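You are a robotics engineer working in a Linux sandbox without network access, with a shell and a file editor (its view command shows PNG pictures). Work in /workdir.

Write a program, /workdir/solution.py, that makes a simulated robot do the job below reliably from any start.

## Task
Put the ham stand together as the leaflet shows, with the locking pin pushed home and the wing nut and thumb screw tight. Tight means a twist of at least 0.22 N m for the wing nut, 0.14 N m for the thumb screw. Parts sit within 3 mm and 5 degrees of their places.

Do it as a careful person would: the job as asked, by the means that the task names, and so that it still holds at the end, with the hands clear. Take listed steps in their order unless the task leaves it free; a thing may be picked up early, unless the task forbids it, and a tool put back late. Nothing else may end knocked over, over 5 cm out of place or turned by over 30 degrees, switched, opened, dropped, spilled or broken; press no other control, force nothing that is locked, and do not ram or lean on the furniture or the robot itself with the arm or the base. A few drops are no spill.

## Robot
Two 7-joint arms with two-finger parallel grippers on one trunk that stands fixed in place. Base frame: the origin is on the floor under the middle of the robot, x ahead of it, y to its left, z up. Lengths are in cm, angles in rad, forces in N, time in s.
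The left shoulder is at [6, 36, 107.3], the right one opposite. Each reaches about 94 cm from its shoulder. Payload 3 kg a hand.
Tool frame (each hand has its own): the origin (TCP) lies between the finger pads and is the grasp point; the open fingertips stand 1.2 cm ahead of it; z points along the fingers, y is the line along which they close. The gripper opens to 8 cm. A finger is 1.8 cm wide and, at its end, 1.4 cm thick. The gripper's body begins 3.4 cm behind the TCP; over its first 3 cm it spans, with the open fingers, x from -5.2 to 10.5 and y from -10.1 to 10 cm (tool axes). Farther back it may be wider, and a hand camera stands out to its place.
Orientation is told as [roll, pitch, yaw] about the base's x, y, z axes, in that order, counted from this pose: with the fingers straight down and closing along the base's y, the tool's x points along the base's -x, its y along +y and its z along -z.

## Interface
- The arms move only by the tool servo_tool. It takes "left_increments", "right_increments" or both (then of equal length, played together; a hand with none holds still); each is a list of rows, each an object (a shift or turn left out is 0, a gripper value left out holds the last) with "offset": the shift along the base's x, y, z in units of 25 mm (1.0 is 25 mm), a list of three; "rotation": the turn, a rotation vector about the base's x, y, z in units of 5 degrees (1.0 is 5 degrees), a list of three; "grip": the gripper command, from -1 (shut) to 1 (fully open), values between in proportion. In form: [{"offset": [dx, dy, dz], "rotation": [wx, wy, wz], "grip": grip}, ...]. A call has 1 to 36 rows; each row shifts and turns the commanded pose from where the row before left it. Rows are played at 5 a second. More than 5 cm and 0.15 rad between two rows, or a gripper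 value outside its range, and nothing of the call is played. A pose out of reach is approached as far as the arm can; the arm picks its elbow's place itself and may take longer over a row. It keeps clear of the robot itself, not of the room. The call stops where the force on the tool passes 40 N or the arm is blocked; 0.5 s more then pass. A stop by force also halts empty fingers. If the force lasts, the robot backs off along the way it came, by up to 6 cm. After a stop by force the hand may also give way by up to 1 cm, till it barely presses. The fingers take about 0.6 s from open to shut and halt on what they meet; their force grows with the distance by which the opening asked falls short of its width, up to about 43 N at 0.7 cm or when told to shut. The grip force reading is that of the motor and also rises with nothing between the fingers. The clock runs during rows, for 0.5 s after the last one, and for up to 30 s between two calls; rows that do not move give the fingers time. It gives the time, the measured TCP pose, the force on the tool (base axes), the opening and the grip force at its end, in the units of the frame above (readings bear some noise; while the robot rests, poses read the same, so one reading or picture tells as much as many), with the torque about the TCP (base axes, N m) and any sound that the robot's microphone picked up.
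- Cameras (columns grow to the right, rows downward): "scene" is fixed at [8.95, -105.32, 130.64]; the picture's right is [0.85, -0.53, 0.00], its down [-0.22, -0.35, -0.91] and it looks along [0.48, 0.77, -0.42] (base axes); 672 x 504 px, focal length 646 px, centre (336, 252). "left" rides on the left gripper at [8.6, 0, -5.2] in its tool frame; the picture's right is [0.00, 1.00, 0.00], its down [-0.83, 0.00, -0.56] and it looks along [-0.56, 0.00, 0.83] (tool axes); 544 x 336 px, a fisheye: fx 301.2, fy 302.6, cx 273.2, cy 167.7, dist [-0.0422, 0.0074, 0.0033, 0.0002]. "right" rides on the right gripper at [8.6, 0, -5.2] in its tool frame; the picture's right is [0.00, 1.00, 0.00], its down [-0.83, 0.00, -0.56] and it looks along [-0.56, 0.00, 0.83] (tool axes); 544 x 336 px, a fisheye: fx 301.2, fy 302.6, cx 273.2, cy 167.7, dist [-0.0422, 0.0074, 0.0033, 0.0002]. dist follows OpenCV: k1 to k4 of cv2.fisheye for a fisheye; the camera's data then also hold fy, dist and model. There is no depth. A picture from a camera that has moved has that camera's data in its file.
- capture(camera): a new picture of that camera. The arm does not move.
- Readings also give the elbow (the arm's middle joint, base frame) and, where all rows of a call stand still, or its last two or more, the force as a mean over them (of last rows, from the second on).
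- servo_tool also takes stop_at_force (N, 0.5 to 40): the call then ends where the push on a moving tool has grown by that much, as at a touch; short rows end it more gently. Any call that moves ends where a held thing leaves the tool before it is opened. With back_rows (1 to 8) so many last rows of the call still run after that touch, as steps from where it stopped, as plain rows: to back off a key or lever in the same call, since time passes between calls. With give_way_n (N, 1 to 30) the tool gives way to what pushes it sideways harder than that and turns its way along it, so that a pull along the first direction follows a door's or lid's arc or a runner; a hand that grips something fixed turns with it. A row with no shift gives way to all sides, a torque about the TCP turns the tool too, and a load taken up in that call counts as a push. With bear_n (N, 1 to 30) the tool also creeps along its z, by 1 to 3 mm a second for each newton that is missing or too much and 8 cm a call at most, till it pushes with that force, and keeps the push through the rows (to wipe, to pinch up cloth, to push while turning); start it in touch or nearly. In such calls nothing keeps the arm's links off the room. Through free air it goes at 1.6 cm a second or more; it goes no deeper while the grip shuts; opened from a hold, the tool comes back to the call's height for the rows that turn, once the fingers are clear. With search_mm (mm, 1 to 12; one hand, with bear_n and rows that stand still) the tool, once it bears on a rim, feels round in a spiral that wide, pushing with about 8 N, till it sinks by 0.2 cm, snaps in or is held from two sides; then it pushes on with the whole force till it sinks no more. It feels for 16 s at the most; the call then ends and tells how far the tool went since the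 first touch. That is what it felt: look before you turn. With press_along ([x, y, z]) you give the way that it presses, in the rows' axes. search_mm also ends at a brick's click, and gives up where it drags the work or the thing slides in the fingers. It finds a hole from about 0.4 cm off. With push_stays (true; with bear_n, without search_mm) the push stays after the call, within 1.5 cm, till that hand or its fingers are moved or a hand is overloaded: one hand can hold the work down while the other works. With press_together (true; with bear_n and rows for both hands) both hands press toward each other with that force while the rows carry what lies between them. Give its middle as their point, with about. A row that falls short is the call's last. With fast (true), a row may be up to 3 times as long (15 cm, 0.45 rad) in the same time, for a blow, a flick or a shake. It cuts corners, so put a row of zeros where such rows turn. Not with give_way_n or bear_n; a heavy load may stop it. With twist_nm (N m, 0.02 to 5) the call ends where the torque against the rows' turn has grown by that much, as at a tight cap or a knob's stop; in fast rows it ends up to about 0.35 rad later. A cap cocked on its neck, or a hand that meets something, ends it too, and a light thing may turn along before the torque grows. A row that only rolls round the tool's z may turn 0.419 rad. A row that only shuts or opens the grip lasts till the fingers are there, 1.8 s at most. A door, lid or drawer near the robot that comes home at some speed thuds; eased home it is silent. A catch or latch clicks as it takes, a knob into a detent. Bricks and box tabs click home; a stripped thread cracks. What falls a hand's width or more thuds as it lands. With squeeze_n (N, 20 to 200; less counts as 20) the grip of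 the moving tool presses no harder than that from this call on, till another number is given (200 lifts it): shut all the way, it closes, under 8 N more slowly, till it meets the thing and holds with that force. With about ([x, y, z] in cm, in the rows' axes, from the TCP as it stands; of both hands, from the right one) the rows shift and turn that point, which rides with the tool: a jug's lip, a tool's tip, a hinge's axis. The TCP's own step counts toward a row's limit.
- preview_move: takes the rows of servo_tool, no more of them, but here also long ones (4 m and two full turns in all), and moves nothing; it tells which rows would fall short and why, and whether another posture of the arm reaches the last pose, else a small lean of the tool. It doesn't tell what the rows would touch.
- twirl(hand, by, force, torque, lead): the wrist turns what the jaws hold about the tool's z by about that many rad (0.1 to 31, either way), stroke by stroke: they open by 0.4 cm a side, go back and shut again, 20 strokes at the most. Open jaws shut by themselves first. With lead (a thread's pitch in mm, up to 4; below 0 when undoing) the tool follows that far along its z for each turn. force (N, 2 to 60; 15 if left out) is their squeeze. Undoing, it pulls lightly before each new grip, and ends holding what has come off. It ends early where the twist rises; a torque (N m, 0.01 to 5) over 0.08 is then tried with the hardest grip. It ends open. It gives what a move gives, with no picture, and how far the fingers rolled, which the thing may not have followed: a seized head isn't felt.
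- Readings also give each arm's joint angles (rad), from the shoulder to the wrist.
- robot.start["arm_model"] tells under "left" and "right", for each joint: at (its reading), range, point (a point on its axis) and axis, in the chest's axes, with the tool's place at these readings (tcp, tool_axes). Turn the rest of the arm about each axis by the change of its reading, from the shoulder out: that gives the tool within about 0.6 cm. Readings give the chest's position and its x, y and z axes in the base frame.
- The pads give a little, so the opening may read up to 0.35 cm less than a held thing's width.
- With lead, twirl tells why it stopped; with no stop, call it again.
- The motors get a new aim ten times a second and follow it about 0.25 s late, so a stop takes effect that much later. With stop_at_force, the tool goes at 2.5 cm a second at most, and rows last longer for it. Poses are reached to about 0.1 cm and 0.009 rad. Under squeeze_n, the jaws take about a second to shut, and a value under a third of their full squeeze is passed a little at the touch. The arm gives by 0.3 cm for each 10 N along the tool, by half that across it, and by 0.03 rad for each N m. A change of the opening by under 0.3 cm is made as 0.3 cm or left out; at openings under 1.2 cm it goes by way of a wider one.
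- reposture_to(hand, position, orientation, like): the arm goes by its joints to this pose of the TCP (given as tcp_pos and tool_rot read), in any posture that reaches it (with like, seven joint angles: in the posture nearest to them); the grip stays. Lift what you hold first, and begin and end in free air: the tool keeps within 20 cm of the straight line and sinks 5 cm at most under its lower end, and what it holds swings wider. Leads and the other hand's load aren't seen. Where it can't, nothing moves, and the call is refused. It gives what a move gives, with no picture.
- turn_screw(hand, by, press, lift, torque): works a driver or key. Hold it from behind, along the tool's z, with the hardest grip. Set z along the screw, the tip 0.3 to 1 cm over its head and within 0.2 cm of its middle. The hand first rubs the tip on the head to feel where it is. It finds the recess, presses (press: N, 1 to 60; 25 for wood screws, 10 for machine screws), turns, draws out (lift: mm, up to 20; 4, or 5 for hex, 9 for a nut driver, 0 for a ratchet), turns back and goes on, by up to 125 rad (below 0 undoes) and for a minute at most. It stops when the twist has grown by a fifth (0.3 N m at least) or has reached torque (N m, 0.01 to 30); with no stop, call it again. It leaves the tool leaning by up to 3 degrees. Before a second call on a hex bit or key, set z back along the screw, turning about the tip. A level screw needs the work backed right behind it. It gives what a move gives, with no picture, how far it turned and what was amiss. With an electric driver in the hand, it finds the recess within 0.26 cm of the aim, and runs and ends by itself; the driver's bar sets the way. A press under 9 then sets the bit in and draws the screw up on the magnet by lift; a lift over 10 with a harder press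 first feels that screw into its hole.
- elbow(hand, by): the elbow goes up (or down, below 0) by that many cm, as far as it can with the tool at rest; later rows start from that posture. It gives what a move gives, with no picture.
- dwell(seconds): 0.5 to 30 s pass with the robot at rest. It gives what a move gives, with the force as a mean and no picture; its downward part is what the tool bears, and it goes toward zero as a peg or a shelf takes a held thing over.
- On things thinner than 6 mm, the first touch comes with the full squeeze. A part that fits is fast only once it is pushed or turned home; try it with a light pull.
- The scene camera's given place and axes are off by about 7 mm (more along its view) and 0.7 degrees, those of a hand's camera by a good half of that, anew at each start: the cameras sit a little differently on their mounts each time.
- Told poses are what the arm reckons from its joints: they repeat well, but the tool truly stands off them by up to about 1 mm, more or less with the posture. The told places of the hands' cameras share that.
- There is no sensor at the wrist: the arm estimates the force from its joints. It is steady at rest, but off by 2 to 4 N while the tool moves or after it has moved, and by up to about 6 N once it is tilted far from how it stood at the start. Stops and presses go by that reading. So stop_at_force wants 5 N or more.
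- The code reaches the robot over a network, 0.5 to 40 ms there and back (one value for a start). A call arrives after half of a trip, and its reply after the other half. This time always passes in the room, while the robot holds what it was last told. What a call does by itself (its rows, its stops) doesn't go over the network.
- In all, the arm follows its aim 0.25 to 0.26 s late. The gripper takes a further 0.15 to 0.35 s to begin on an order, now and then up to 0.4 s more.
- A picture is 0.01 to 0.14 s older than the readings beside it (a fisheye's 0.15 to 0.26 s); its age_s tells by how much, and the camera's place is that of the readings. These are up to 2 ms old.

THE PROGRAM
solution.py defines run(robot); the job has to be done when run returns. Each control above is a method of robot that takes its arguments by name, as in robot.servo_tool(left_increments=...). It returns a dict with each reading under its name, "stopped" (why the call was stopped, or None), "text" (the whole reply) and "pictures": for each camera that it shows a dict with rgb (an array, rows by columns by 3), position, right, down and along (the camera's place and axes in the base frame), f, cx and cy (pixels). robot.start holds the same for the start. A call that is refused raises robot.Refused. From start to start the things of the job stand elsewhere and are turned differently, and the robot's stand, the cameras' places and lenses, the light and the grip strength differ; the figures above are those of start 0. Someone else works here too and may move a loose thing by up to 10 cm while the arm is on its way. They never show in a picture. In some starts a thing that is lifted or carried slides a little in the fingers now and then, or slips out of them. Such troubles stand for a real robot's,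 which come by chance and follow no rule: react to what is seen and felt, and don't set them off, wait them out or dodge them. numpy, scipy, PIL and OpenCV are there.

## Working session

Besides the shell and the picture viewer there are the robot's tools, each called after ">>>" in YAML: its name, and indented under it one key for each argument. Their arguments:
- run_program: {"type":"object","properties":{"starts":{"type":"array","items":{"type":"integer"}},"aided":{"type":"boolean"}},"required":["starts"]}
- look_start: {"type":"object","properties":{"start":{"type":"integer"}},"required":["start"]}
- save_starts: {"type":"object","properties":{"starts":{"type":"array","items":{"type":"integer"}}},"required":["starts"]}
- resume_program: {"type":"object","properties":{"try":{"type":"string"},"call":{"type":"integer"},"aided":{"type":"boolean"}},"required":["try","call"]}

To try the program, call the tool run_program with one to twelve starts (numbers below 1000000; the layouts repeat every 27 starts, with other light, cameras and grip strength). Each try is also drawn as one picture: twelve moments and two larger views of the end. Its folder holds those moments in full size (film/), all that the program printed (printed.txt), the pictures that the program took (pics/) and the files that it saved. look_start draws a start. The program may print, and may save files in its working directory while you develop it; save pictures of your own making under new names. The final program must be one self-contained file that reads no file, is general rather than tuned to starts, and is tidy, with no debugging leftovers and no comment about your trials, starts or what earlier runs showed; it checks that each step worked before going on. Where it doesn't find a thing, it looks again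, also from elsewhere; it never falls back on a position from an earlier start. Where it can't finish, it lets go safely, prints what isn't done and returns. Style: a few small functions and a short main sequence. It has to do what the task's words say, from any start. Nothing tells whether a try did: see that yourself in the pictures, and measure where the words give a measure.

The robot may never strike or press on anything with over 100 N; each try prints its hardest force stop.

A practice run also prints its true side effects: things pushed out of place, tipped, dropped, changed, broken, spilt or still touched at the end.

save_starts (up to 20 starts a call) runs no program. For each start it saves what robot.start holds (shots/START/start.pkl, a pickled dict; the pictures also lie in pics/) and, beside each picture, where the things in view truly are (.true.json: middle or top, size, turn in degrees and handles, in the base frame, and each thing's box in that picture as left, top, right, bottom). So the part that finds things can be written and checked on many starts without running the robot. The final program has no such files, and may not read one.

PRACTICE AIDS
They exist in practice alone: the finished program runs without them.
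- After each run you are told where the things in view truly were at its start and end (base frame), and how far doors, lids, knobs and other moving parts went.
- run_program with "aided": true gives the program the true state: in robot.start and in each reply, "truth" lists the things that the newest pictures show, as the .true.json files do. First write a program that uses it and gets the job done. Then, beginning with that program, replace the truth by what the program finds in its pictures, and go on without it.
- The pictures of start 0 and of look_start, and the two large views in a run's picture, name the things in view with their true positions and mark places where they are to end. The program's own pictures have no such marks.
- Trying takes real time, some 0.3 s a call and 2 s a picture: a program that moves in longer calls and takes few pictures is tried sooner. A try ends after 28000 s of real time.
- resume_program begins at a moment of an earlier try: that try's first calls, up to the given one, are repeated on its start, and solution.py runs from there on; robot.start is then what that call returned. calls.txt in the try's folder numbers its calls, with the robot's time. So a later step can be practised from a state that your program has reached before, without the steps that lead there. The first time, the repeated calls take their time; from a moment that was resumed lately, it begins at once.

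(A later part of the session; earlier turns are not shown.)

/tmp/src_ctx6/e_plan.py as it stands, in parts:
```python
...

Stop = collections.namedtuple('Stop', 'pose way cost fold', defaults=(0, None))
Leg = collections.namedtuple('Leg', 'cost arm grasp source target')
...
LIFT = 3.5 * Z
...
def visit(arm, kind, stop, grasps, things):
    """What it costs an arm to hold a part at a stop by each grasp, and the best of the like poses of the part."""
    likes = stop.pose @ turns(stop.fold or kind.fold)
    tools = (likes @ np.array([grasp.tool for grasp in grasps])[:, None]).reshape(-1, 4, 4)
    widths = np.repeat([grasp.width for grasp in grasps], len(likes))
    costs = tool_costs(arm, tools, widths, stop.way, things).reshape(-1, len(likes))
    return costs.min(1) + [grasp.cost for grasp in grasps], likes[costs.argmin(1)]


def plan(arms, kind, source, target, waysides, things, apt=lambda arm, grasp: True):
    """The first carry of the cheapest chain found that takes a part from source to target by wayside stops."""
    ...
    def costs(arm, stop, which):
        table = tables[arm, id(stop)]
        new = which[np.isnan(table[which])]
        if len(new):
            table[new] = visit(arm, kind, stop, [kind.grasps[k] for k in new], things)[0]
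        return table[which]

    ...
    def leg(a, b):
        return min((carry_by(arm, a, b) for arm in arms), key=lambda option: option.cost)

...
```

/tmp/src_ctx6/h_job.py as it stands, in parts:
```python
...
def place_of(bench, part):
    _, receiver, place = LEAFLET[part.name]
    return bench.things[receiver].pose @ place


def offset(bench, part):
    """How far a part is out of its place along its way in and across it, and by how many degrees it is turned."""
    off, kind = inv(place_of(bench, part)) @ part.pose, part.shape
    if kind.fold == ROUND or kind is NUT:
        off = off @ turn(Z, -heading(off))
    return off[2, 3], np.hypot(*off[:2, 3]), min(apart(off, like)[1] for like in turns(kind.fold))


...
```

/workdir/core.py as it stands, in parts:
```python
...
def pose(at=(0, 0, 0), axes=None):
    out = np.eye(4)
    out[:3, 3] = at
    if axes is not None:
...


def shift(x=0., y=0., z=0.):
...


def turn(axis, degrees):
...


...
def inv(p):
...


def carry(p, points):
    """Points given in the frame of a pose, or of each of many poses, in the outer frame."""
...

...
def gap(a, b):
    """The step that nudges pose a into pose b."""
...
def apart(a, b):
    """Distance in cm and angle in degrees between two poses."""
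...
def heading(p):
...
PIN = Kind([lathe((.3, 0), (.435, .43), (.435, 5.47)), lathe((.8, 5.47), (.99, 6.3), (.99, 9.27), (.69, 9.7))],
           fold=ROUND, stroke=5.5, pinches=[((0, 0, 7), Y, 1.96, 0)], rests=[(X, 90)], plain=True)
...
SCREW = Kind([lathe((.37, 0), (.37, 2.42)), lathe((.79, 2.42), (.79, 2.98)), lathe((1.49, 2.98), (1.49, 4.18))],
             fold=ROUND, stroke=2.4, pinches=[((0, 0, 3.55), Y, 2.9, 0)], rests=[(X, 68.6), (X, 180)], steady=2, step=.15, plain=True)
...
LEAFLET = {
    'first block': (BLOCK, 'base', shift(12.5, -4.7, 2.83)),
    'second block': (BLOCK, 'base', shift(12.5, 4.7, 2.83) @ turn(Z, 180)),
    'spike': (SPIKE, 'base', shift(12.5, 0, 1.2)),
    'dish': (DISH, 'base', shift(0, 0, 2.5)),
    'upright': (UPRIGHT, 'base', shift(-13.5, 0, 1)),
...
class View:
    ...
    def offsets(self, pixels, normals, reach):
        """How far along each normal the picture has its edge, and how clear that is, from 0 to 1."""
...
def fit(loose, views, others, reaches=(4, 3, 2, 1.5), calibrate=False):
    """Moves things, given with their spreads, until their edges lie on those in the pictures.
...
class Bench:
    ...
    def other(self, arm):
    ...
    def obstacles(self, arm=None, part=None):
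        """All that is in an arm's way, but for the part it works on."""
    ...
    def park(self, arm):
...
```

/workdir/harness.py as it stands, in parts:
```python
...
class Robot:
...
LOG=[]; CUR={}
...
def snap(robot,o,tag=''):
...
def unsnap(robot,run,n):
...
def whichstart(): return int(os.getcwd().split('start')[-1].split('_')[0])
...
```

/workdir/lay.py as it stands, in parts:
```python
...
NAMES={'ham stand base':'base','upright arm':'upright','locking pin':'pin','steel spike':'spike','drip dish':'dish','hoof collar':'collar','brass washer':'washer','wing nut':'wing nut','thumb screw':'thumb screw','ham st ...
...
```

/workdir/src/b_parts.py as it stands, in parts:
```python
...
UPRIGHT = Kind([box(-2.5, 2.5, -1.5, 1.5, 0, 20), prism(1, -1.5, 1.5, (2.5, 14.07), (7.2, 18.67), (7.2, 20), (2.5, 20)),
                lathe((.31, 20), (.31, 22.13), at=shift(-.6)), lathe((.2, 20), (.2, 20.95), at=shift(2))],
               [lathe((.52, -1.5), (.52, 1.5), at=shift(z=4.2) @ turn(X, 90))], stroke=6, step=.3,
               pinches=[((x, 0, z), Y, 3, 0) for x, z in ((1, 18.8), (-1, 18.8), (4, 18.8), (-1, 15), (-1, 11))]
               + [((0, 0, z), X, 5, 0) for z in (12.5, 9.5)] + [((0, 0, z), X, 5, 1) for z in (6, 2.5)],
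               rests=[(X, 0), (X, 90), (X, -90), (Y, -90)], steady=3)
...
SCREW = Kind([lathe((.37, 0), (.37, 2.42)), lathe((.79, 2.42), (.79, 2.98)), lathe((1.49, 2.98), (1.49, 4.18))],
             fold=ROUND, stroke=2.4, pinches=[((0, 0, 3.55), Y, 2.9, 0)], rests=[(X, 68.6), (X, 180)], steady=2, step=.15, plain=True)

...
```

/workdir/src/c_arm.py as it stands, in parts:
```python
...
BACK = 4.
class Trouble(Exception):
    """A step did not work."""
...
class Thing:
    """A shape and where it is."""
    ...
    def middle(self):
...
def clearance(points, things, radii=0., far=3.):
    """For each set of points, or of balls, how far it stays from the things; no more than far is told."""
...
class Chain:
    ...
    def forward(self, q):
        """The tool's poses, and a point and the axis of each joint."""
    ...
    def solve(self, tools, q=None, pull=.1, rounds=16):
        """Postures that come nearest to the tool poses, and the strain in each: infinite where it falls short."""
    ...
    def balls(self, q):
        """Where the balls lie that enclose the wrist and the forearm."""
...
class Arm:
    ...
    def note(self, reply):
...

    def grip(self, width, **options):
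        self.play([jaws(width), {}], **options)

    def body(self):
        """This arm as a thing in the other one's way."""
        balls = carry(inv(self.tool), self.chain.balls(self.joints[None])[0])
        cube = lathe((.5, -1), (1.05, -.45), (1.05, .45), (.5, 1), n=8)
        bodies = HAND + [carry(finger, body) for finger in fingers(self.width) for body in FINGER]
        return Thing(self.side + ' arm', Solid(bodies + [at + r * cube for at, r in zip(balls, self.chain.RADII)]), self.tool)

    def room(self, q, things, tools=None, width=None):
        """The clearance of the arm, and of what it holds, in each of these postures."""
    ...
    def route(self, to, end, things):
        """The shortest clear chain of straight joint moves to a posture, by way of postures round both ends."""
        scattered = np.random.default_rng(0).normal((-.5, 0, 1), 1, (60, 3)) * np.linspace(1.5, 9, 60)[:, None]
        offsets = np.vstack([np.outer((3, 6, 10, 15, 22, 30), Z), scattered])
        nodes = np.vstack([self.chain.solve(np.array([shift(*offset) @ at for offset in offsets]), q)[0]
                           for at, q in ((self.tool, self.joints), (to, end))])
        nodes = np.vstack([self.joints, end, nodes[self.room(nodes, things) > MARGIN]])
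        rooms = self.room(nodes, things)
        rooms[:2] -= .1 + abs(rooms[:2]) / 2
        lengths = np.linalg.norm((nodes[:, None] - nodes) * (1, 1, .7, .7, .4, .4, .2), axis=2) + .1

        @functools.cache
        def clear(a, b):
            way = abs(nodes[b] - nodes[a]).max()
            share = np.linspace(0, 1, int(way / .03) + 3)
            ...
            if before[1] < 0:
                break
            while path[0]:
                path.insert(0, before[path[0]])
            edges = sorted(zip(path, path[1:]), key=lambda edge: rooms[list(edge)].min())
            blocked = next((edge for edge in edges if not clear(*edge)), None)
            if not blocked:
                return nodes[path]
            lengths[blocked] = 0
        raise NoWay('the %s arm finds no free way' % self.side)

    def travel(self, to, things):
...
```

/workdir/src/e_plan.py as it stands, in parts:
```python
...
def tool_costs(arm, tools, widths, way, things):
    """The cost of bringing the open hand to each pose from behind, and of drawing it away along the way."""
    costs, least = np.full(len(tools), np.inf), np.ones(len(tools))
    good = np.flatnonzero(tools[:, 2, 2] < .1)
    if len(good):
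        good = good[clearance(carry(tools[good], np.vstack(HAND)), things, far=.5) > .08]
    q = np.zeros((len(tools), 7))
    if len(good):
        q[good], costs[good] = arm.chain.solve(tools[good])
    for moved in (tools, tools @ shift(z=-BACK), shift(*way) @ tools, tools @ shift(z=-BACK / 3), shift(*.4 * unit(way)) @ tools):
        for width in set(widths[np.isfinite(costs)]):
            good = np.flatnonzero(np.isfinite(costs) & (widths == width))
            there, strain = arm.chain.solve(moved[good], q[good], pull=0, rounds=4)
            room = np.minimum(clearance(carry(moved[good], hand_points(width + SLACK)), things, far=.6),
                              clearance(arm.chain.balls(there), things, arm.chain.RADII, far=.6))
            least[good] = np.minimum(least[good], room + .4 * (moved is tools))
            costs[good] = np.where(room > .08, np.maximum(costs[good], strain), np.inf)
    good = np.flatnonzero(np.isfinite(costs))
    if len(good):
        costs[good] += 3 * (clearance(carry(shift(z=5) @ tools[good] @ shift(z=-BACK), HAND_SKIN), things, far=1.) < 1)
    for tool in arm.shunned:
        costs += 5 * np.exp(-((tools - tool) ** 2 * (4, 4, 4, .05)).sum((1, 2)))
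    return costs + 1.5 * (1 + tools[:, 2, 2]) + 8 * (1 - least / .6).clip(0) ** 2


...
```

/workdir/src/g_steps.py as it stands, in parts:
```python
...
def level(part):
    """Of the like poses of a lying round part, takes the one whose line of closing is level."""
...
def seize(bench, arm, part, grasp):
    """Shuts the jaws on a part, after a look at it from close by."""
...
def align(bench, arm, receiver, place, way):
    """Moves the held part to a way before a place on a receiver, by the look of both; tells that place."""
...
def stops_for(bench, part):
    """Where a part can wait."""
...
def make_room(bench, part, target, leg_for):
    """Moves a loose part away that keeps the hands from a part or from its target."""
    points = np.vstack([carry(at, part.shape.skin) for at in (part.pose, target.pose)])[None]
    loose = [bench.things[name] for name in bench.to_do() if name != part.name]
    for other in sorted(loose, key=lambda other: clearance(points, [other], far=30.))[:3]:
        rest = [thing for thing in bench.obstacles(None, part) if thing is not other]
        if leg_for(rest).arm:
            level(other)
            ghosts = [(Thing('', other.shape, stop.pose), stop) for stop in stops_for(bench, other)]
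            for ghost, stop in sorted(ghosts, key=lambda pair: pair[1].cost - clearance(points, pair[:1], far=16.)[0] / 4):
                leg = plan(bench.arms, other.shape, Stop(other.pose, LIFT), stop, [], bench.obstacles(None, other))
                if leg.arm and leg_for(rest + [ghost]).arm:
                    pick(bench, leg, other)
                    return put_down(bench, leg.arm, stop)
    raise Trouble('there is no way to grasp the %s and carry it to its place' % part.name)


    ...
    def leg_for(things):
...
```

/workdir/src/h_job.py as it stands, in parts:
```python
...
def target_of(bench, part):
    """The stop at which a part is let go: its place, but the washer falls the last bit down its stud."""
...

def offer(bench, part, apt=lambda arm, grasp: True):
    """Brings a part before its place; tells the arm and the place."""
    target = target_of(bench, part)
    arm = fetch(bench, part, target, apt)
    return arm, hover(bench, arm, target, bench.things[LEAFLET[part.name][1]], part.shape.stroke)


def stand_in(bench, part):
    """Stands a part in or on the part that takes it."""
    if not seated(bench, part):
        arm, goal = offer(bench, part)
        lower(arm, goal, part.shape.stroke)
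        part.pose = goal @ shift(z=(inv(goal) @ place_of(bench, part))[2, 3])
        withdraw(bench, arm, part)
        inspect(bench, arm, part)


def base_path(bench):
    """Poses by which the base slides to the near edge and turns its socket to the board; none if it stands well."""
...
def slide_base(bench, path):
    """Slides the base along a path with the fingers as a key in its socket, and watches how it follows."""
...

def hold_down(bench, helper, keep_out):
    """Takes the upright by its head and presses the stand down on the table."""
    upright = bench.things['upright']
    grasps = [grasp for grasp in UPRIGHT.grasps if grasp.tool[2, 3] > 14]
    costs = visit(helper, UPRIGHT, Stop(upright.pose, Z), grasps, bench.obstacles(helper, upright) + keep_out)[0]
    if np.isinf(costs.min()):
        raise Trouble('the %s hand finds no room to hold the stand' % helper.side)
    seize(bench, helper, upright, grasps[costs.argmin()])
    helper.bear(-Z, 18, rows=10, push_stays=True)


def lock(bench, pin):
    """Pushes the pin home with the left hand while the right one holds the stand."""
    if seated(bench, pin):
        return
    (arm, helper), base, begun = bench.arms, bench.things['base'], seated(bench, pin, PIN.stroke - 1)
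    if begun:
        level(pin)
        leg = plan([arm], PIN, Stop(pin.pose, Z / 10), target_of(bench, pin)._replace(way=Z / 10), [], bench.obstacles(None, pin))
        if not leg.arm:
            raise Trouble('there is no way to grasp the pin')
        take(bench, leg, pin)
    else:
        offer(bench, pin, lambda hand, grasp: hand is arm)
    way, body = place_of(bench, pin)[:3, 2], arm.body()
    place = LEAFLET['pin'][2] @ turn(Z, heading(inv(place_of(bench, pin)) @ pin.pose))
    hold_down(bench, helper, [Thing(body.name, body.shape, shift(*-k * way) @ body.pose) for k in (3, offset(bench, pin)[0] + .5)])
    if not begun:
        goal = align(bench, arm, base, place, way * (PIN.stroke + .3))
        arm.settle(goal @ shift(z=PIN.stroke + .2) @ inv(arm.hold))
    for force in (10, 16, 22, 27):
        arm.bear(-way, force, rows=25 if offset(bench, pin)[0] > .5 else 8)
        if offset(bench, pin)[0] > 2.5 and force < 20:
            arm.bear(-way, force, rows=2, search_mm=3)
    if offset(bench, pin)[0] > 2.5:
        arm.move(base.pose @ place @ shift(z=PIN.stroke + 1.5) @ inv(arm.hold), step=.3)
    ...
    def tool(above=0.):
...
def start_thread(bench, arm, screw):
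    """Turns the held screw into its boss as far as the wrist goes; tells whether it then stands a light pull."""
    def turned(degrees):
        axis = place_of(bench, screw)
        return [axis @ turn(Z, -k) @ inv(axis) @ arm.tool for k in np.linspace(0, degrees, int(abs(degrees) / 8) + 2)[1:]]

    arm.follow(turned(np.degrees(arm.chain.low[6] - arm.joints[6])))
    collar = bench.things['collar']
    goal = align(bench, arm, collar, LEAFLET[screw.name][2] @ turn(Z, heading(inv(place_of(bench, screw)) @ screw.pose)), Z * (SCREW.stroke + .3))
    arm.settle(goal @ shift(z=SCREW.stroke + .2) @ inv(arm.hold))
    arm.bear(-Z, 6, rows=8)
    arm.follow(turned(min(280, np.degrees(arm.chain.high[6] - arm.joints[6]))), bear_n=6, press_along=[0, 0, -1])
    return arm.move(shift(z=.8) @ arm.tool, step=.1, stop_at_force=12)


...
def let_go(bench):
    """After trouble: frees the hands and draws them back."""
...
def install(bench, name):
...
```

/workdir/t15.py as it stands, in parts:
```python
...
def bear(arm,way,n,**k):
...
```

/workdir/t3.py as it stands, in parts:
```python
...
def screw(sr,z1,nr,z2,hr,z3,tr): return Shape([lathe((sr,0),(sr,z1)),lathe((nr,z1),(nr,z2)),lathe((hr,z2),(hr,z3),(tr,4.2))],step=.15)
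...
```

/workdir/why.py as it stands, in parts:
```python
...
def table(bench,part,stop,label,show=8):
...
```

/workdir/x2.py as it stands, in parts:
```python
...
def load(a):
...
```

```bash
cd /workdir && cat > sub.py <<'E'
def sub(p,*pairs):
    s=open('/workdir/src/'+p).read()
    for a,b in pairs:
        assert s.count(a)==1,(p,a[:60],s.count(a)); s=s.replace(a,b)
    open('/workdir/src/'+p,'w').write(s)
E
python - <<'E'
from sub import sub
sub('b_parts.py',("pinches=[((0, 0, 3.55), Y, 2.9, 0)]","pinches=[((0, 0, 3.55), Y, 2.9, 0), ((0, 0, 1.3), Y, .72, 5)]"))
sub('e_plan.py',
("    costs, least = np.full(len(tools), np.inf), np.ones(len(tools))","    costs, least, tight = np.full(len(tools), np.inf), np.ones(len(tools)), np.zeros(len(tools))"),
("            costs[good] = np.where(room > .08, np.maximum(costs[good], strain), np.inf)",
 "            tight[good] = np.maximum(tight[good], .1 - room)\n            costs[good] = np.where(room > -.08, np.maximum(costs[good], strain), np.inf)"),
("+ 8 * (1 - least / .6).clip(0) ** 2","+ 8 * (1 - least / .6).clip(0) ** 2 + 100 * tight"))
sub('c_arm.py',('''    def grip(self, width, **options):''','''    def wrist_room(self):
        """How many degrees the tool can still roll about its own z: back and on."""
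        return sorted(np.degrees(self.chain.mirror * (limit[6] - self.joints[6])) for limit in (self.chain.low, self.chain.high))

    def grip(self, width, **options):'''))
sub('h_job.py',("turned(np.degrees(arm.chain.low[6] - arm.joints[6]))","turned(arm.wrist_room()[0])"),("turned(min(280, np.degrees(arm.chain.high[6] - arm.joints[6])))","turned(min(280, arm.wrist_room()[1]))"))
E
python build.py; cat > x6.py <<'E'
from x2 import *
for f in ('8_spi','8_sec'):
    b=load(f); u=b.things['upright']; print('upright',carry(inv(b.things['base'].pose),u.pose[:3,3]).round(1),carry(inv(b.things['board'].pose),u.pose[:3,3]).round(1),u.pose[:3,2].round(1))
    for a in b.arms:
        print(a.side,a.held and a.held.name,a.tool[:3,3].round(),a.joints.round(2),[(t.name,round(a.room(a.joints[None],[t])[0],1)) for t in b.obstacles(a) if a.room(a.joints[None],[t])[0]<2.9])
        if a.held:
            st=a.leg.target; like=visit(a,a.held.shape,st,[a.leg.grasp],b.obstacles(a)); to=shift(*st.way)@like[1][0]@inv(a.hold); print(like[0],to[:3,3].round(),to[:3,2].round(2))
            q,c=a.chain.solve(to[None],a.chain.solve((to@shift(z=BACK))[None])[0],pull=0); print(q.round(2),c,[(t.name,round(a.room(q,[t])[0],1)) for t in b.obstacles(a) if a.room(q,[t])[0]<2.9])
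b=load('0_pin'); a,h=b.arms; print(a.tool[:3,3].round(),a.tool[:3,2].round(2),a.tool[:3,0].round(2),a.chain.balls(a.joints[None])[0].round())
u=b.things['upright']; G=[g for g in UPRIGHT.grasps if g.tool[2,3]>14]; c=visit(h,UPRIGHT,Stop(u.pose,Z),G,b.obstacles(None,u))[0]
for k in np.argsort(c)[:12]:
    t=u.pose@G[k].tool; q=h.chain.solve(t[None])[0]; print(c[k].round(1),G[k].tool[:3,3].round(),t[:3,2].round(1),[round(h.room(q,[Thing('',a.body().shape,shift(x=d)@a.body().pose)],t[None],3.8)[0],1) for d in (0,3,6.3)])
E
python x6.py
```

```text
upright [-15.6  -5.6   2.7] [25.5 -0.   2.8] [ 0. -0.  1.]
left None [ 40.  45. 114.] [-0.22 -0.66 -0.03  2.51 -0.02  1.29 -0.24] []
right spike [56.  8. 88.] [ 0.61  0.59  0.13  1.76 -0.1   0.8   1.31] [('washer', np.float64(2.6)), ('board', np.float64(2.5))]
[2.242] [ 72. -32.  87.] [-0. -0. -1.]
[[ 0.06  0.58 -0.    1.78 -0.    0.78  1.65]] [0.053] [('base', np.float64(1.2)), ('first block', np.float64(1.5)), ('second block', np.float64(1.5))]
upright [-15.6  -5.6   2.7] [25.5 -0.   2.8] [ 0. -0.  1.]
left second block [76. 17. 89.] [ 0.6   0.67 -0.37  1.71  0.26  0.55  0.14] [('wing nut', np.float64(2.5)), ('board', np.float64(2.6)), ('upright', np.float64(1.2))]
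[0.389] [ 66. -12.  91.] [ 0.23  0.13 -0.97]
[[ 0.78  0.81 -0.09  1.29 -0.22  0.96  1.35]] [0.017] [('base', np.float64(1.8)), ('upright', np.float64(0.7))]
right None [ 40. -45. 114.] [ 0.01 -0.68 -0.21  2.51 -0.14  1.3  -0.13] []
[52. -1. 86.] [ 0.47  0.47 -0.75] [-0.88  0.19 -0.43] [[ 45.  -8.  96.]
 [ 43. -10. 100.]
 [ 40. -13. 105.]
 [ 40.  -3. 105.]
 [ 34.  -3. 101.]
 [ 30.  -1. 108.]
 [ 28.   3. 119.]
 [ 25.   6. 127.]
 [ 16.  15. 130.]]
0.3 [ 4.  0. 19.] [ 0.  0. -1.] [np.float64(3.0), np.float64(1.7), np.float64(-0.2)]
0.3 [ 1.  0. 19.] [ 0.  0. -1.] [np.float64(3.0), np.float64(2.9), np.float64(-0.1)]
0.3 [-1.  0. 19.] [ 0.  0. -1.] [np.float64(3.0), np.float64(2.9), np.float64(-0.2)]
0.4 [-1.  0. 19.] [ 0.  -0.3 -1. ] [np.float64(3.0), np.float64(1.6), np.float64(-1.3)]
0.4 [ 1.  0. 19.] [ 0.  -0.3 -1. ] [np.float64(3.0), np.float64(2.0), np.float64(-0.9)]
0.4 [ 4.  0. 19.] [ 0.  -0.3 -1. ] [np.float64(3.0), np.float64(2.4), np.float64(-0.2)]
0.4 [-1.  0. 19.] [-0.   0.3 -1. ] [np.float64(3.0), np.float64(2.9), np.float64(-0.1)]
0.4 [ 1.  0. 19.] [-0.   0.3 -1. ] [np.float64(3.0), np.float64(2.2), np.float64(-0.1)]
0.4 [ 4.  0. 19.] [-0.   0.3 -1. ] [np.float64(3.0), np.float64(0.9), np.float64(-0.1)]
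0.6 [-1.  0. 19.] [ 0.  -0.5 -0.9] [np.float64(2.1), np.float64(-0.6), np.float64(-3.3)]
0.6 [ 1.  0. 19.] [ 0.  -0.5 -0.9] [np.float64(2.6), np.float64(0.1), np.float64(-2.8)]
0.6 [-1.  0. 19.] [-0.   0.5 -0.9] [np.float64(3.0), np.float64(2.2), np.float64(-0.1)]
```

```bash
cd /workdir && python - <<'E'
from sub import sub
sub('c_arm.py',
('''    def body(self):
        """This arm as a thing in the other one's way."""
        balls = carry(inv(self.tool), self.chain.balls(self.joints[None])[0])
''','''    def body(self, tool=None):
        """This arm as a thing in the other one's way: as it stands, or as it would at a tool pose, with some margin."""
        tool, q, margin = (self.tool, self.joints[None], 0) if tool is None else (tool, self.chain.solve(tool[None])[0], 1)
        balls = carry(inv(tool), self.chain.balls(q)[0])
'''),
("zip(balls, self.chain.RADII)]), self.tool)","zip(balls, self.chain.RADII + margin)]), tool)"),
('''by way of postures round both ends."""''','''by way of postures round both ends and high between them."""'''),
('''        nodes = np.vstack([self.chain.solve(np.array([shift(*offset) @ at for offset in offsets]), q)[0]
                           for at, q in ((self.tool, self.joints), (to, end))])
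''','''        middle = (self.joints + end) / 2
        high = shift(-8, 0, 20) @ self.chain.forward(middle[None])[0][0]
        nodes = np.vstack([self.chain.solve(np.array([shift(*offset) @ at for offset in offsets[::k]]), q)[0]
                           for at, q, k in ((self.tool, self.joints, 1), (to, end, 1), (high, middle, 3))])
'''),
('''            lengths[blocked] = 0
''','''            lengths[blocked] = 0
            lengths[:, [node for node in blocked if node > 1]] *= 1.1
'''))
sub('e_plan.py',
("'pose way cost fold', defaults=(0, None))","'pose way cost fold keep_out', defaults=(0, None, ()))"),
("stop.way, things).reshape","stop.way, [*things, *stop.keep_out]).reshape"))
sub('g_steps.py',
('''            ghosts = [(Thing('', other.shape, stop.pose), stop) for stop in stops_for(bench, other)]
            for ghost, stop in sorted(ghosts, key=lambda pair: pair[1].cost - clearance(points, pair[:1], far=16.)[0] / 4):
                leg = plan(bench.arms, other.shape, Stop(other.pose, LIFT), stop, [], bench.obstacles(None, other))
                if leg.arm and leg_for(rest + [ghost]).arm:
''','''            for stop in sorted(stops_for(bench, other), key=lambda stop: -apart(stop.pose, bench.things['base'].pose)[0]):
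                ghost = Thing(other.name, other.shape, stop.pose)
                if clearance(points, [ghost], far=9.)[0] < 8:
                    continue
                leg = plan(bench.arms, other.shape, Stop(other.pose, LIFT), stop, [], bench.obstacles(None, other))
                if leg.cost < 15 and leg_for(rest + [ghost]).arm:
'''))
sub('h_job.py',
('''def offer(bench, part, apt=lambda arm, grasp: True):
    """Brings a part before its place; tells the arm and the place."""
    target = target_of(bench, part)
''','''def offer(bench, part, apt=lambda arm, grasp: True, keep_out=()):
    """Brings a part before its place; tells the arm and the place."""
    target = target_of(bench, part)._replace(keep_out=keep_out)
'''),
('''def hold_down(bench, helper, keep_out):
    """Takes the upright by its head and presses the stand down on the table."""
    upright = bench.things['upright']
    grasps = [grasp for grasp in UPRIGHT.grasps if grasp.tool[2, 3] > 14]
    costs = visit(helper, UPRIGHT, Stop(upright.pose, Z), grasps, bench.obstacles(helper, upright) + keep_out)[0]
    if np.isinf(costs.min()):
        raise Trouble('the %s hand finds no room to hold the stand' % helper.side)
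    seize(bench, helper, upright, grasps[costs.argmin()])
    helper.bear(-Z, 18, rows=10, push_stays=True)
''','''def head_grasp(bench, pin):
    """The right hand's grasp of the upright's head that leaves the left one most room for the pin, and the room it takes."""
    (arm, helper), upright, options = bench.arms, bench.things['upright'], []
    grasps = [grasp for grasp in UPRIGHT.grasps if grasp.tool[2, 3] > 17 and grasp.tool[0, 3] < 3]
    costs = visit(helper, UPRIGHT, Stop(upright.pose, Z), grasps, bench.obstacles(None, upright))[0]
    for k in np.argsort(costs)[:np.isfinite(costs).sum()][:16:2]:
        keep_out = [helper.body(upright.pose @ grasps[k].tool)]
        rest = visit(arm, PIN, target_of(bench, pin)._replace(keep_out=keep_out), PIN.grasps, bench.obstacles(None, pin))[0]
        options.append((costs[k] + np.sort(rest)[:4].clip(0, 30).mean(), grasps[k], keep_out))
    if not options:
        raise Trouble('the right hand finds no room to hold the stand')
    return min(options, key=lambda option: option[0])[1:]
'''),
('''    if begun:
        level(pin)
        leg = plan([arm], PIN, Stop(pin.pose, Z / 10), target_of(bench, pin)._replace(way=Z / 10), [], bench.obstacles(None, pin))
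''','''    grasp, keep_out = head_grasp(bench, pin)
    if begun:
        level(pin)
        leg = plan([arm], PIN, Stop(pin.pose, Z / 10), Stop(place_of(bench, pin), Z / 10), [], bench.obstacles(None, pin) + keep_out)
'''),
("        offer(bench, pin, lambda hand, grasp: hand is arm)\n    way, body = place_of(bench, pin)[:3, 2], arm.body()\n    place = LEAFLET['pin'][2] @ turn(Z, heading(inv(place_of(bench, pin)) @ pin.pose))\n",
 "        offer(bench, pin, lambda hand, _: hand is arm, keep_out)\n    way, place = place_of(bench, pin)[:3, 2], like_place(bench, pin)\n"),
("    hold_down(bench, helper, [Thing(body.name, body.shape, shift(*-k * way) @ body.pose) for k in (3, offset(bench, pin)[0] + .5)])\n",
 "    seize(bench, helper, bench.things['upright'], grasp)\n    helper.bear(-Z, 18, rows=10, push_stays=True)\n"),
('''    collar = bench.things['collar']
    goal = align(bench, arm, collar, LEAFLET[screw.name][2] @ turn(Z, heading(inv(place_of(bench, screw)) @ screw.pose)), Z * (SCREW.stroke + .3))
''','''    goal = align(bench, arm, bench.things['collar'], like_place(bench, screw), Z * (SCREW.stroke + .3))
'''),
('''def stand_in(''','''def like_place(bench, part):
    """The place of a round part on its receiver, turned as the part is."""
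    return LEAFLET[part.name][2] @ turn(Z, heading(inv(place_of(bench, part)) @ part.pose))


def stand_in('''))
E
python build.py; sed -i "s/^wrap('hold_down'.*/wrap('head_grasp',None,lambda r,bench,pin:say('H%.0f'%np.degrees(np.arccos(-r[0].tool[2,2]))))/" t15.py
cat > dv.py <<'E'
"dev only: runs core.run with a trace file, snapshots and a picture log"
from harness import *
import harness,builtins
TR=open('trace.txt','w',buffering=1); T0=time.time()
def tr(*a):
    r=CUR.get('robot'); builtins.print('%4d %4.0f %4.0f'%(r.n,r.last.get('clock',0),time.time()-T0) if r else '',*a,file=TR)
harness.print=tr
def both(*a): tr(*a); builtins.print(CUR['robot'].n,*a)
core.print=both
def wrap(o,name,pre=None,post=None):
    f=getattr(o,name)
    def g(*a,**k):
        x=pre(*a,**k) if pre else None
        r=f(*a,**k)
        if post: post(r,x,*a,**k)
        return r
    setattr(o,name,g)
def terr(t):
    c=[np.array(x['centre']) for x in CUR['robot'].last.get('truth') or [] if NAMES.get(x['name']) and NAMES[x['name']] in t.name]
    return str(min((t.middle-x for x in c),key=np.linalg.norm).round(1)) if c else ''
def fmt(g): return '%s %s'%(g[:3].round(2),np.degrees(g[3:]).round(1))
def postm(r,x,bench,loose,views,*a):
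    if sys._getframe(2).f_code.co_name not in('guesses','confirm'):
        for t,sc,b in zip(loose,r,x): tr('    fit@%s v%d %s %.2f d%s e%s'%(sys._getframe(2).f_code.co_name,len(LOG)-1,t.name,sc,fmt(gap(b@shift(*t.shape.middle),t.pose@shift(*t.shape.middle))),terr(t)))
wrap(Bench,'measure',lambda b,loose,*a,**k:[t.pose for t in loose],postm)
wrap(Bench,'__init__',lambda b,r:CUR.update(bench=b))
def prepick(bench,leg,part): tr('  pick',part.name,leg.arm.side,'cost %.1f w%.2f'%(leg.cost,leg.grasp.width),'at',leg.grasp.tool[:3,3].round(2),'z',leg.grasp.tool[:3,2].round(2),'to',leg.target.pose[:3,3].round())
wrap(core,'pick',prepick,lambda r,x,b,leg,p:tr('   held',leg.arm.width,'tilt %.0f'%np.degrees(np.arccos(-leg.arm.tool[2,2].clip(-1,1)))))
wrap(core,'lower',None,lambda r,x,arm,goal,over:tr('   lowered',fmt(gap(goal,arm.held.pose))))
def postbear(r,x,arm,*a,**k): tr('   bear',arm.side,a[1],k.get('search_mm',''),fmt(gap(x,arm.tool)),[r[s+'_contact_force'] for s in('left','right') if s+'_contact_force' in r and (s==arm.side or CUR.get('tag')=='pin')],np.round(offset(CUR['bench'],arm.held),2) if arm.held else '')
wrap(Arm,'bear',lambda arm,*a,**k:arm.tool,postbear)
wrap(Arm,'twist',None,lambda r,x,arm,n:n>1 and tr('   twist',n,round(r,2),arm.width))
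wrap(core,'stroke',lambda arm,*a:arm.tool,lambda r,x,arm,arc,pace,idle:tr('   stroke %.0f of %d idle %.2f w%.2f'%(apart(x,arm.tool)[1],arc,np.median(idle),arm.width),CUR['robot'].last[arm.side+'_contact_force'],r))
wrap(core,'inspect',None,lambda r,x,b,arm,p,*a:tr('   inspected',np.round(offset(b,p),2)))
wrap(core,'start_thread',None,lambda r,x,b,arm,p:tr('   thread',r,np.round(offset(b,p),2),CUR['robot'].last[arm.side+'_contact_force']))
wrap(core,'take_stock',lambda *a:tr('stock',a[1:]),lambda r,x,b,*a:snap(CUR['robot'],b,'stock'))
wrap(core,'scrutinize',None,lambda r,x,b,p,*a:tr('   close',p.name,round(r[0],2),r[1][:3,3].round(1)))
wrap(core,'calibrate',None,lambda r,x,b,v:tr('   cal',r.round(2),' '.join(t.name[:3]+terr(t) for t in b.things.values())))
wrap(core,'let_go',lambda b:(tr('   at',' '.join('%s:%d'%(f.name,f.lineno) for f in traceback.extract_tb(sys.exc_info()[2]) if f.name!='g')),snap(CUR['robot'],b,'trouble')))
def preinstall(b,name): CUR.update(tag=name); tr('INSTALL',name)
def postinstall(r,x,b,name): snap(CUR['robot'],b,name)
wrap(core,'install',preinstall,postinstall)
def restore(robot,run,n):
    "the stock of an earlier try of the same start"
    b=unsnap(robot,run,n); robot.n=0; CUR['bench']=b; b.known=dict(b.things)
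    for a in b.arms: a.note(robot.start)
    return b
def go(f):
    def run(robot):
        CUR['robot']=robot=Robot(robot)
        try: f(robot)
        except Exception: both(traceback.format_exc()[-900:])
        finally: pickle.dump(LOG,open('log.pkl','wb')); both('clock %.0f real %.0f'%(robot.last.get('clock',0),time.time()-T0))
    return run
E
cat > solution.py <<'E'
import sys; sys.path.insert(0,'/workdir')
from dv import *
@go
def run(robot):
    s=whichstart(); b=restore(robot,'029_start%d'%s,{0:68,1:67,2:77,10:86}[s])
    if s in(2,10):
        core.FAR=0; core.slide_base(b,base_path(b)); both('base',b.things['base'].pose[:3,3].round(1),heading(b.things['base'].pose))
    if s!=2:
        for n in {0:['upright','pin'],1:['upright','pin','collar','washer','thumb screw'],10:['upright','collar','thumb screw']}[s]:
            try: core.install(b,n)
            except Trouble as e: both(n,e); core.let_go(b)
    for a in b.arms: b.park(a)
E
cat /tmp/w_start0/t.py; export OMP_NUM_THREADS=1; (FAR=99 timeout 560 python t15.py all 0 8 > /tmp/o1 2>&1 &); FAR=0 timeout 560 python t15.py all 10 1; sleep 20; cat /tmp/o1
```

```text
import sys; sys.path.insert(0,'/workdir')
from fake import *
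import dv,warnings; warnings.simplefilter('ignore')
core.rough_fit=lambda*a:0
core.take_stock=lambda b,*a:seed(b,0)
_p=core.pick
def pick(b,leg,p): leg.arm.robot.r.want=leg.grasp.width; _p(b,leg,p)
core.pick=pick
Fake.dwell=lambda s,**k:dict(s.s,stopped=None,text='')
exec(open('/workdir/solution.py').read()); run(Fake(0))
10 53s  SLIDE fir:l15 sec:l0r0 spi:r15 dis:l0 upr:l1 pin:H15l31(13) col:l0 was:r0 win:l0Tr80 thu:FAIL(there is no way to grasp the thumb screw@drive_in/offer/fetch/make_room)
1 210s  SLIDE fir:r0 sec:r15 spi:r0 dis:r1 upr:l15 pin:H15l30(16) col:r0 was:r1 win:l1(16)r1FAIL(the right arm has no room@spin_on/offer/fetch/put_down/hover/align/approach) win:r1(9)r7Tr80 thu:r30l6r6r6r39FAIL(the thumb screw gets no nearer to its pl@drive_in/offer/fetch) thu:l6l36r9l21r9FAIL(the thumb screw gets no nearer to its pl@drive_in/offer/fetch)
0 63s  fir:l15 sec:l0r0 spi:r1 dis:l0 upr:l0 pin:H15l15(16)l45(18) col:l0 was:r0 win:l28(8)Tr80 thu:l0Tr200
8 113s  fir:r30(10) sec:l[upr]1l0r0 spi:r1 dis:r15 upr:l15 pin:H15r15(8)r15r15l15l15FAIL(the pin gets no nearer to its place@lock/offer/fetch) pin:H15l45(18) col:r30 was:r0 win:l28(7)Tr80 thu:l8r0Tr200
```

```bash
cd /workdir; ls; wc -l src/*.py; cat solution.py; cat dv.py; cat build.py
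```

```text
__pycache__
build.py
cam.py
core.py
dev.py
devv.py
dv.py
exp.py
fake.py
harness.py
lay.py
leaning.pkl
mfit.py
mfit2.py
off0.pkl
off1.pkl
p1.py
p2.py
p3.py
p4.py
p5.py
p6.py
p7.py
pics
runs
shots
solution.py
src
start0
sub.py
t1.py
t10.py
t11.py
t12.py
t13.py
t14.py
t15.py
t2.py
t3.py
t4.py
t5.py
t6.py
t7.py
t8.py
t9.py
tab.py
tv.py
v1.py
v2.py
why.py
why2.py
x1.py
x2.py
x3.py
x4.py
x5.py
x6.py
  177 src/a_geo.py
  142 src/b_parts.py
  266 src/c_arm.py
  213 src/d_see.py
   98 src/e_plan.py
  257 src/f_bench.py
  157 src/g_steps.py
  307 src/h_job.py
 1617 total
import sys; sys.path.insert(0,'/workdir')
from dv import *
@go
def run(robot):
    s=whichstart(); b=restore(robot,'029_start%d'%s,{0:68,1:67,2:77,10:86}[s])
    if s in(2,10):
        core.FAR=0; core.slide_base(b,base_path(b)); both('base',b.things['base'].pose[:3,3].round(1),heading(b.things['base'].pose))
    if s!=2:
        for n in {0:['upright','pin'],1:['upright','pin','collar','washer','thumb screw'],10:['upright','collar','thumb screw']}[s]:
            try: core.install(b,n)
            except Trouble as e: both(n,e); core.let_go(b)
    for a in b.arms: b.park(a)
"dev only: runs core.run with a trace file, snapshots and a picture log"
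from harness import *
import harness,builtins
TR=open('trace.txt','w',buffering=1); T0=time.time()
def tr(*a):
    r=CUR.get('robot'); builtins.print('%4d %4.0f %4.0f'%(r.n,r.last.get('clock',0),time.time()-T0) if r else '',*a,file=TR)
harness.print=tr
def both(*a): tr(*a); builtins.print(CUR['robot'].n,*a)
core.print=both
def wrap(o,name,pre=None,post=None):
    f=getattr(o,name)
    def g(*a,**k):
        x=pre(*a,**k) if pre else None
        r=f(*a,**k)
        if post: post(r,x,*a,**k)
        return r
    setattr(o,name,g)
def terr(t):
    c=[np.array(x['centre']) for x in CUR['robot'].last.get('truth') or [] if NAMES.get(x['name']) and NAMES[x['name']] in t.name]
    return str(min((t.middle-x for x in c),key=np.linalg.norm).round(1)) if c else ''
def fmt(g): return '%s %s'%(g[:3].round(2),np.degrees(g[3:]).round(1))
def postm(r,x,bench,loose,views,*a):
    if sys._getframe(2).f_code.co_name not in('guesses','confirm'):
        for t,sc,b in zip(loose,r,x): tr('    fit@%s v%d %s %.2f d%s e%s'%(sys._getframe(2).f_code.co_name,len(LOG)-1,t.name,sc,fmt(gap(b@shift(*t.shape.middle),t.pose@shift(*t.shape.middle))),terr(t)))
wrap(Bench,'measure',lambda b,loose,*a,**k:[t.pose for t in loose],postm)
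wrap(Bench,'__init__',lambda b,r:CUR.update(bench=b))
def prepick(bench,leg,part): tr('  pick',part.name,leg.arm.side,'cost %.1f w%.2f'%(leg.cost,leg.grasp.width),'at',leg.grasp.tool[:3,3].round(2),'z',leg.grasp.tool[:3,2].round(2),'to',leg.target.pose[:3,3].round())
wrap(core,'pick',prepick,lambda r,x,b,leg,p:tr('   held',leg.arm.width,'tilt %.0f'%np.degrees(np.arccos(-leg.arm.tool[2,2].clip(-1,1)))))
wrap(core,'lower',None,lambda r,x,arm,goal,over:tr('   lowered',fmt(gap(goal,arm.held.pose))))
def postbear(r,x,arm,*a,**k): tr('   bear',arm.side,a[1],k.get('search_mm',''),fmt(gap(x,arm.tool)),[r[s+'_contact_force'] for s in('left','right') if s+'_contact_force' in r and (s==arm.side or CUR.get('tag')=='pin')],np.round(offset(CUR['bench'],arm.held),2) if arm.held else '')
wrap(Arm,'bear',lambda arm,*a,**k:arm.tool,postbear)
wrap(Arm,'twist',None,lambda r,x,arm,n:n>1 and tr('   twist',n,round(r,2),arm.width))
wrap(core,'stroke',lambda arm,*a:arm.tool,lambda r,x,arm,arc,pace,idle:tr('   stroke %.0f of %d idle %.2f w%.2f'%(apart(x,arm.tool)[1],arc,np.median(idle),arm.width),CUR['robot'].last[arm.side+'_contact_force'],r))
wrap(core,'inspect',None,lambda r,x,b,arm,p,*a:tr('   inspected',np.round(offset(b,p),2)))
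wrap(core,'start_thread',None,lambda r,x,b,arm,p:tr('   thread',r,np.round(offset(b,p),2),CUR['robot'].last[arm.side+'_contact_force']))
wrap(core,'take_stock',lambda *a:tr('stock',a[1:]),lambda r,x,b,*a:snap(CUR['robot'],b,'stock'))
wrap(core,'scrutinize',None,lambda r,x,b,p,*a:tr('   close',p.name,round(r[0],2),r[1][:3,3].round(1)))
wrap(core,'calibrate',None,lambda r,x,b,v:tr('   cal',r.round(2),' '.join(t.name[:3]+terr(t) for t in b.things.values())))
wrap(core,'let_go',lambda b:(tr('   at',' '.join('%s:%d'%(f.name,f.lineno) for f in traceback.extract_tb(sys.exc_info()[2]) if f.name!='g')),snap(CUR['robot'],b,'trouble')))
def preinstall(b,name): CUR.update(tag=name); tr('INSTALL',name)
def postinstall(r,x,b,name): snap(CUR['robot'],b,name)
wrap(core,'install',preinstall,postinstall)
def restore(robot,run,n):
    "the stock of an earlier try of the same start"
    b=unsnap(robot,run,n); robot.n=0; CUR['bench']=b; b.known=dict(b.things)
    for a in b.arms: a.note(robot.start)
    return b
def go(f):
    def run(robot):
        CUR['robot']=robot=Robot(robot)
        try: f(robot)
        except Exception: both(traceback.format_exc()[-900:])
        finally: pickle.dump(LOG,open('log.pkl','wb')); both('clock %.0f real %.0f'%(robot.last.get('clock',0),time.time()-T0))
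    return run
import sys,glob
files=sorted(glob.glob('/workdir/src/*.py'))
src=''.join(open(f).read() for f in files)
open('/workdir/core.py','w').write(src)
if 'final' in sys.argv: open('/workdir/solution.py','w').write(src)
```

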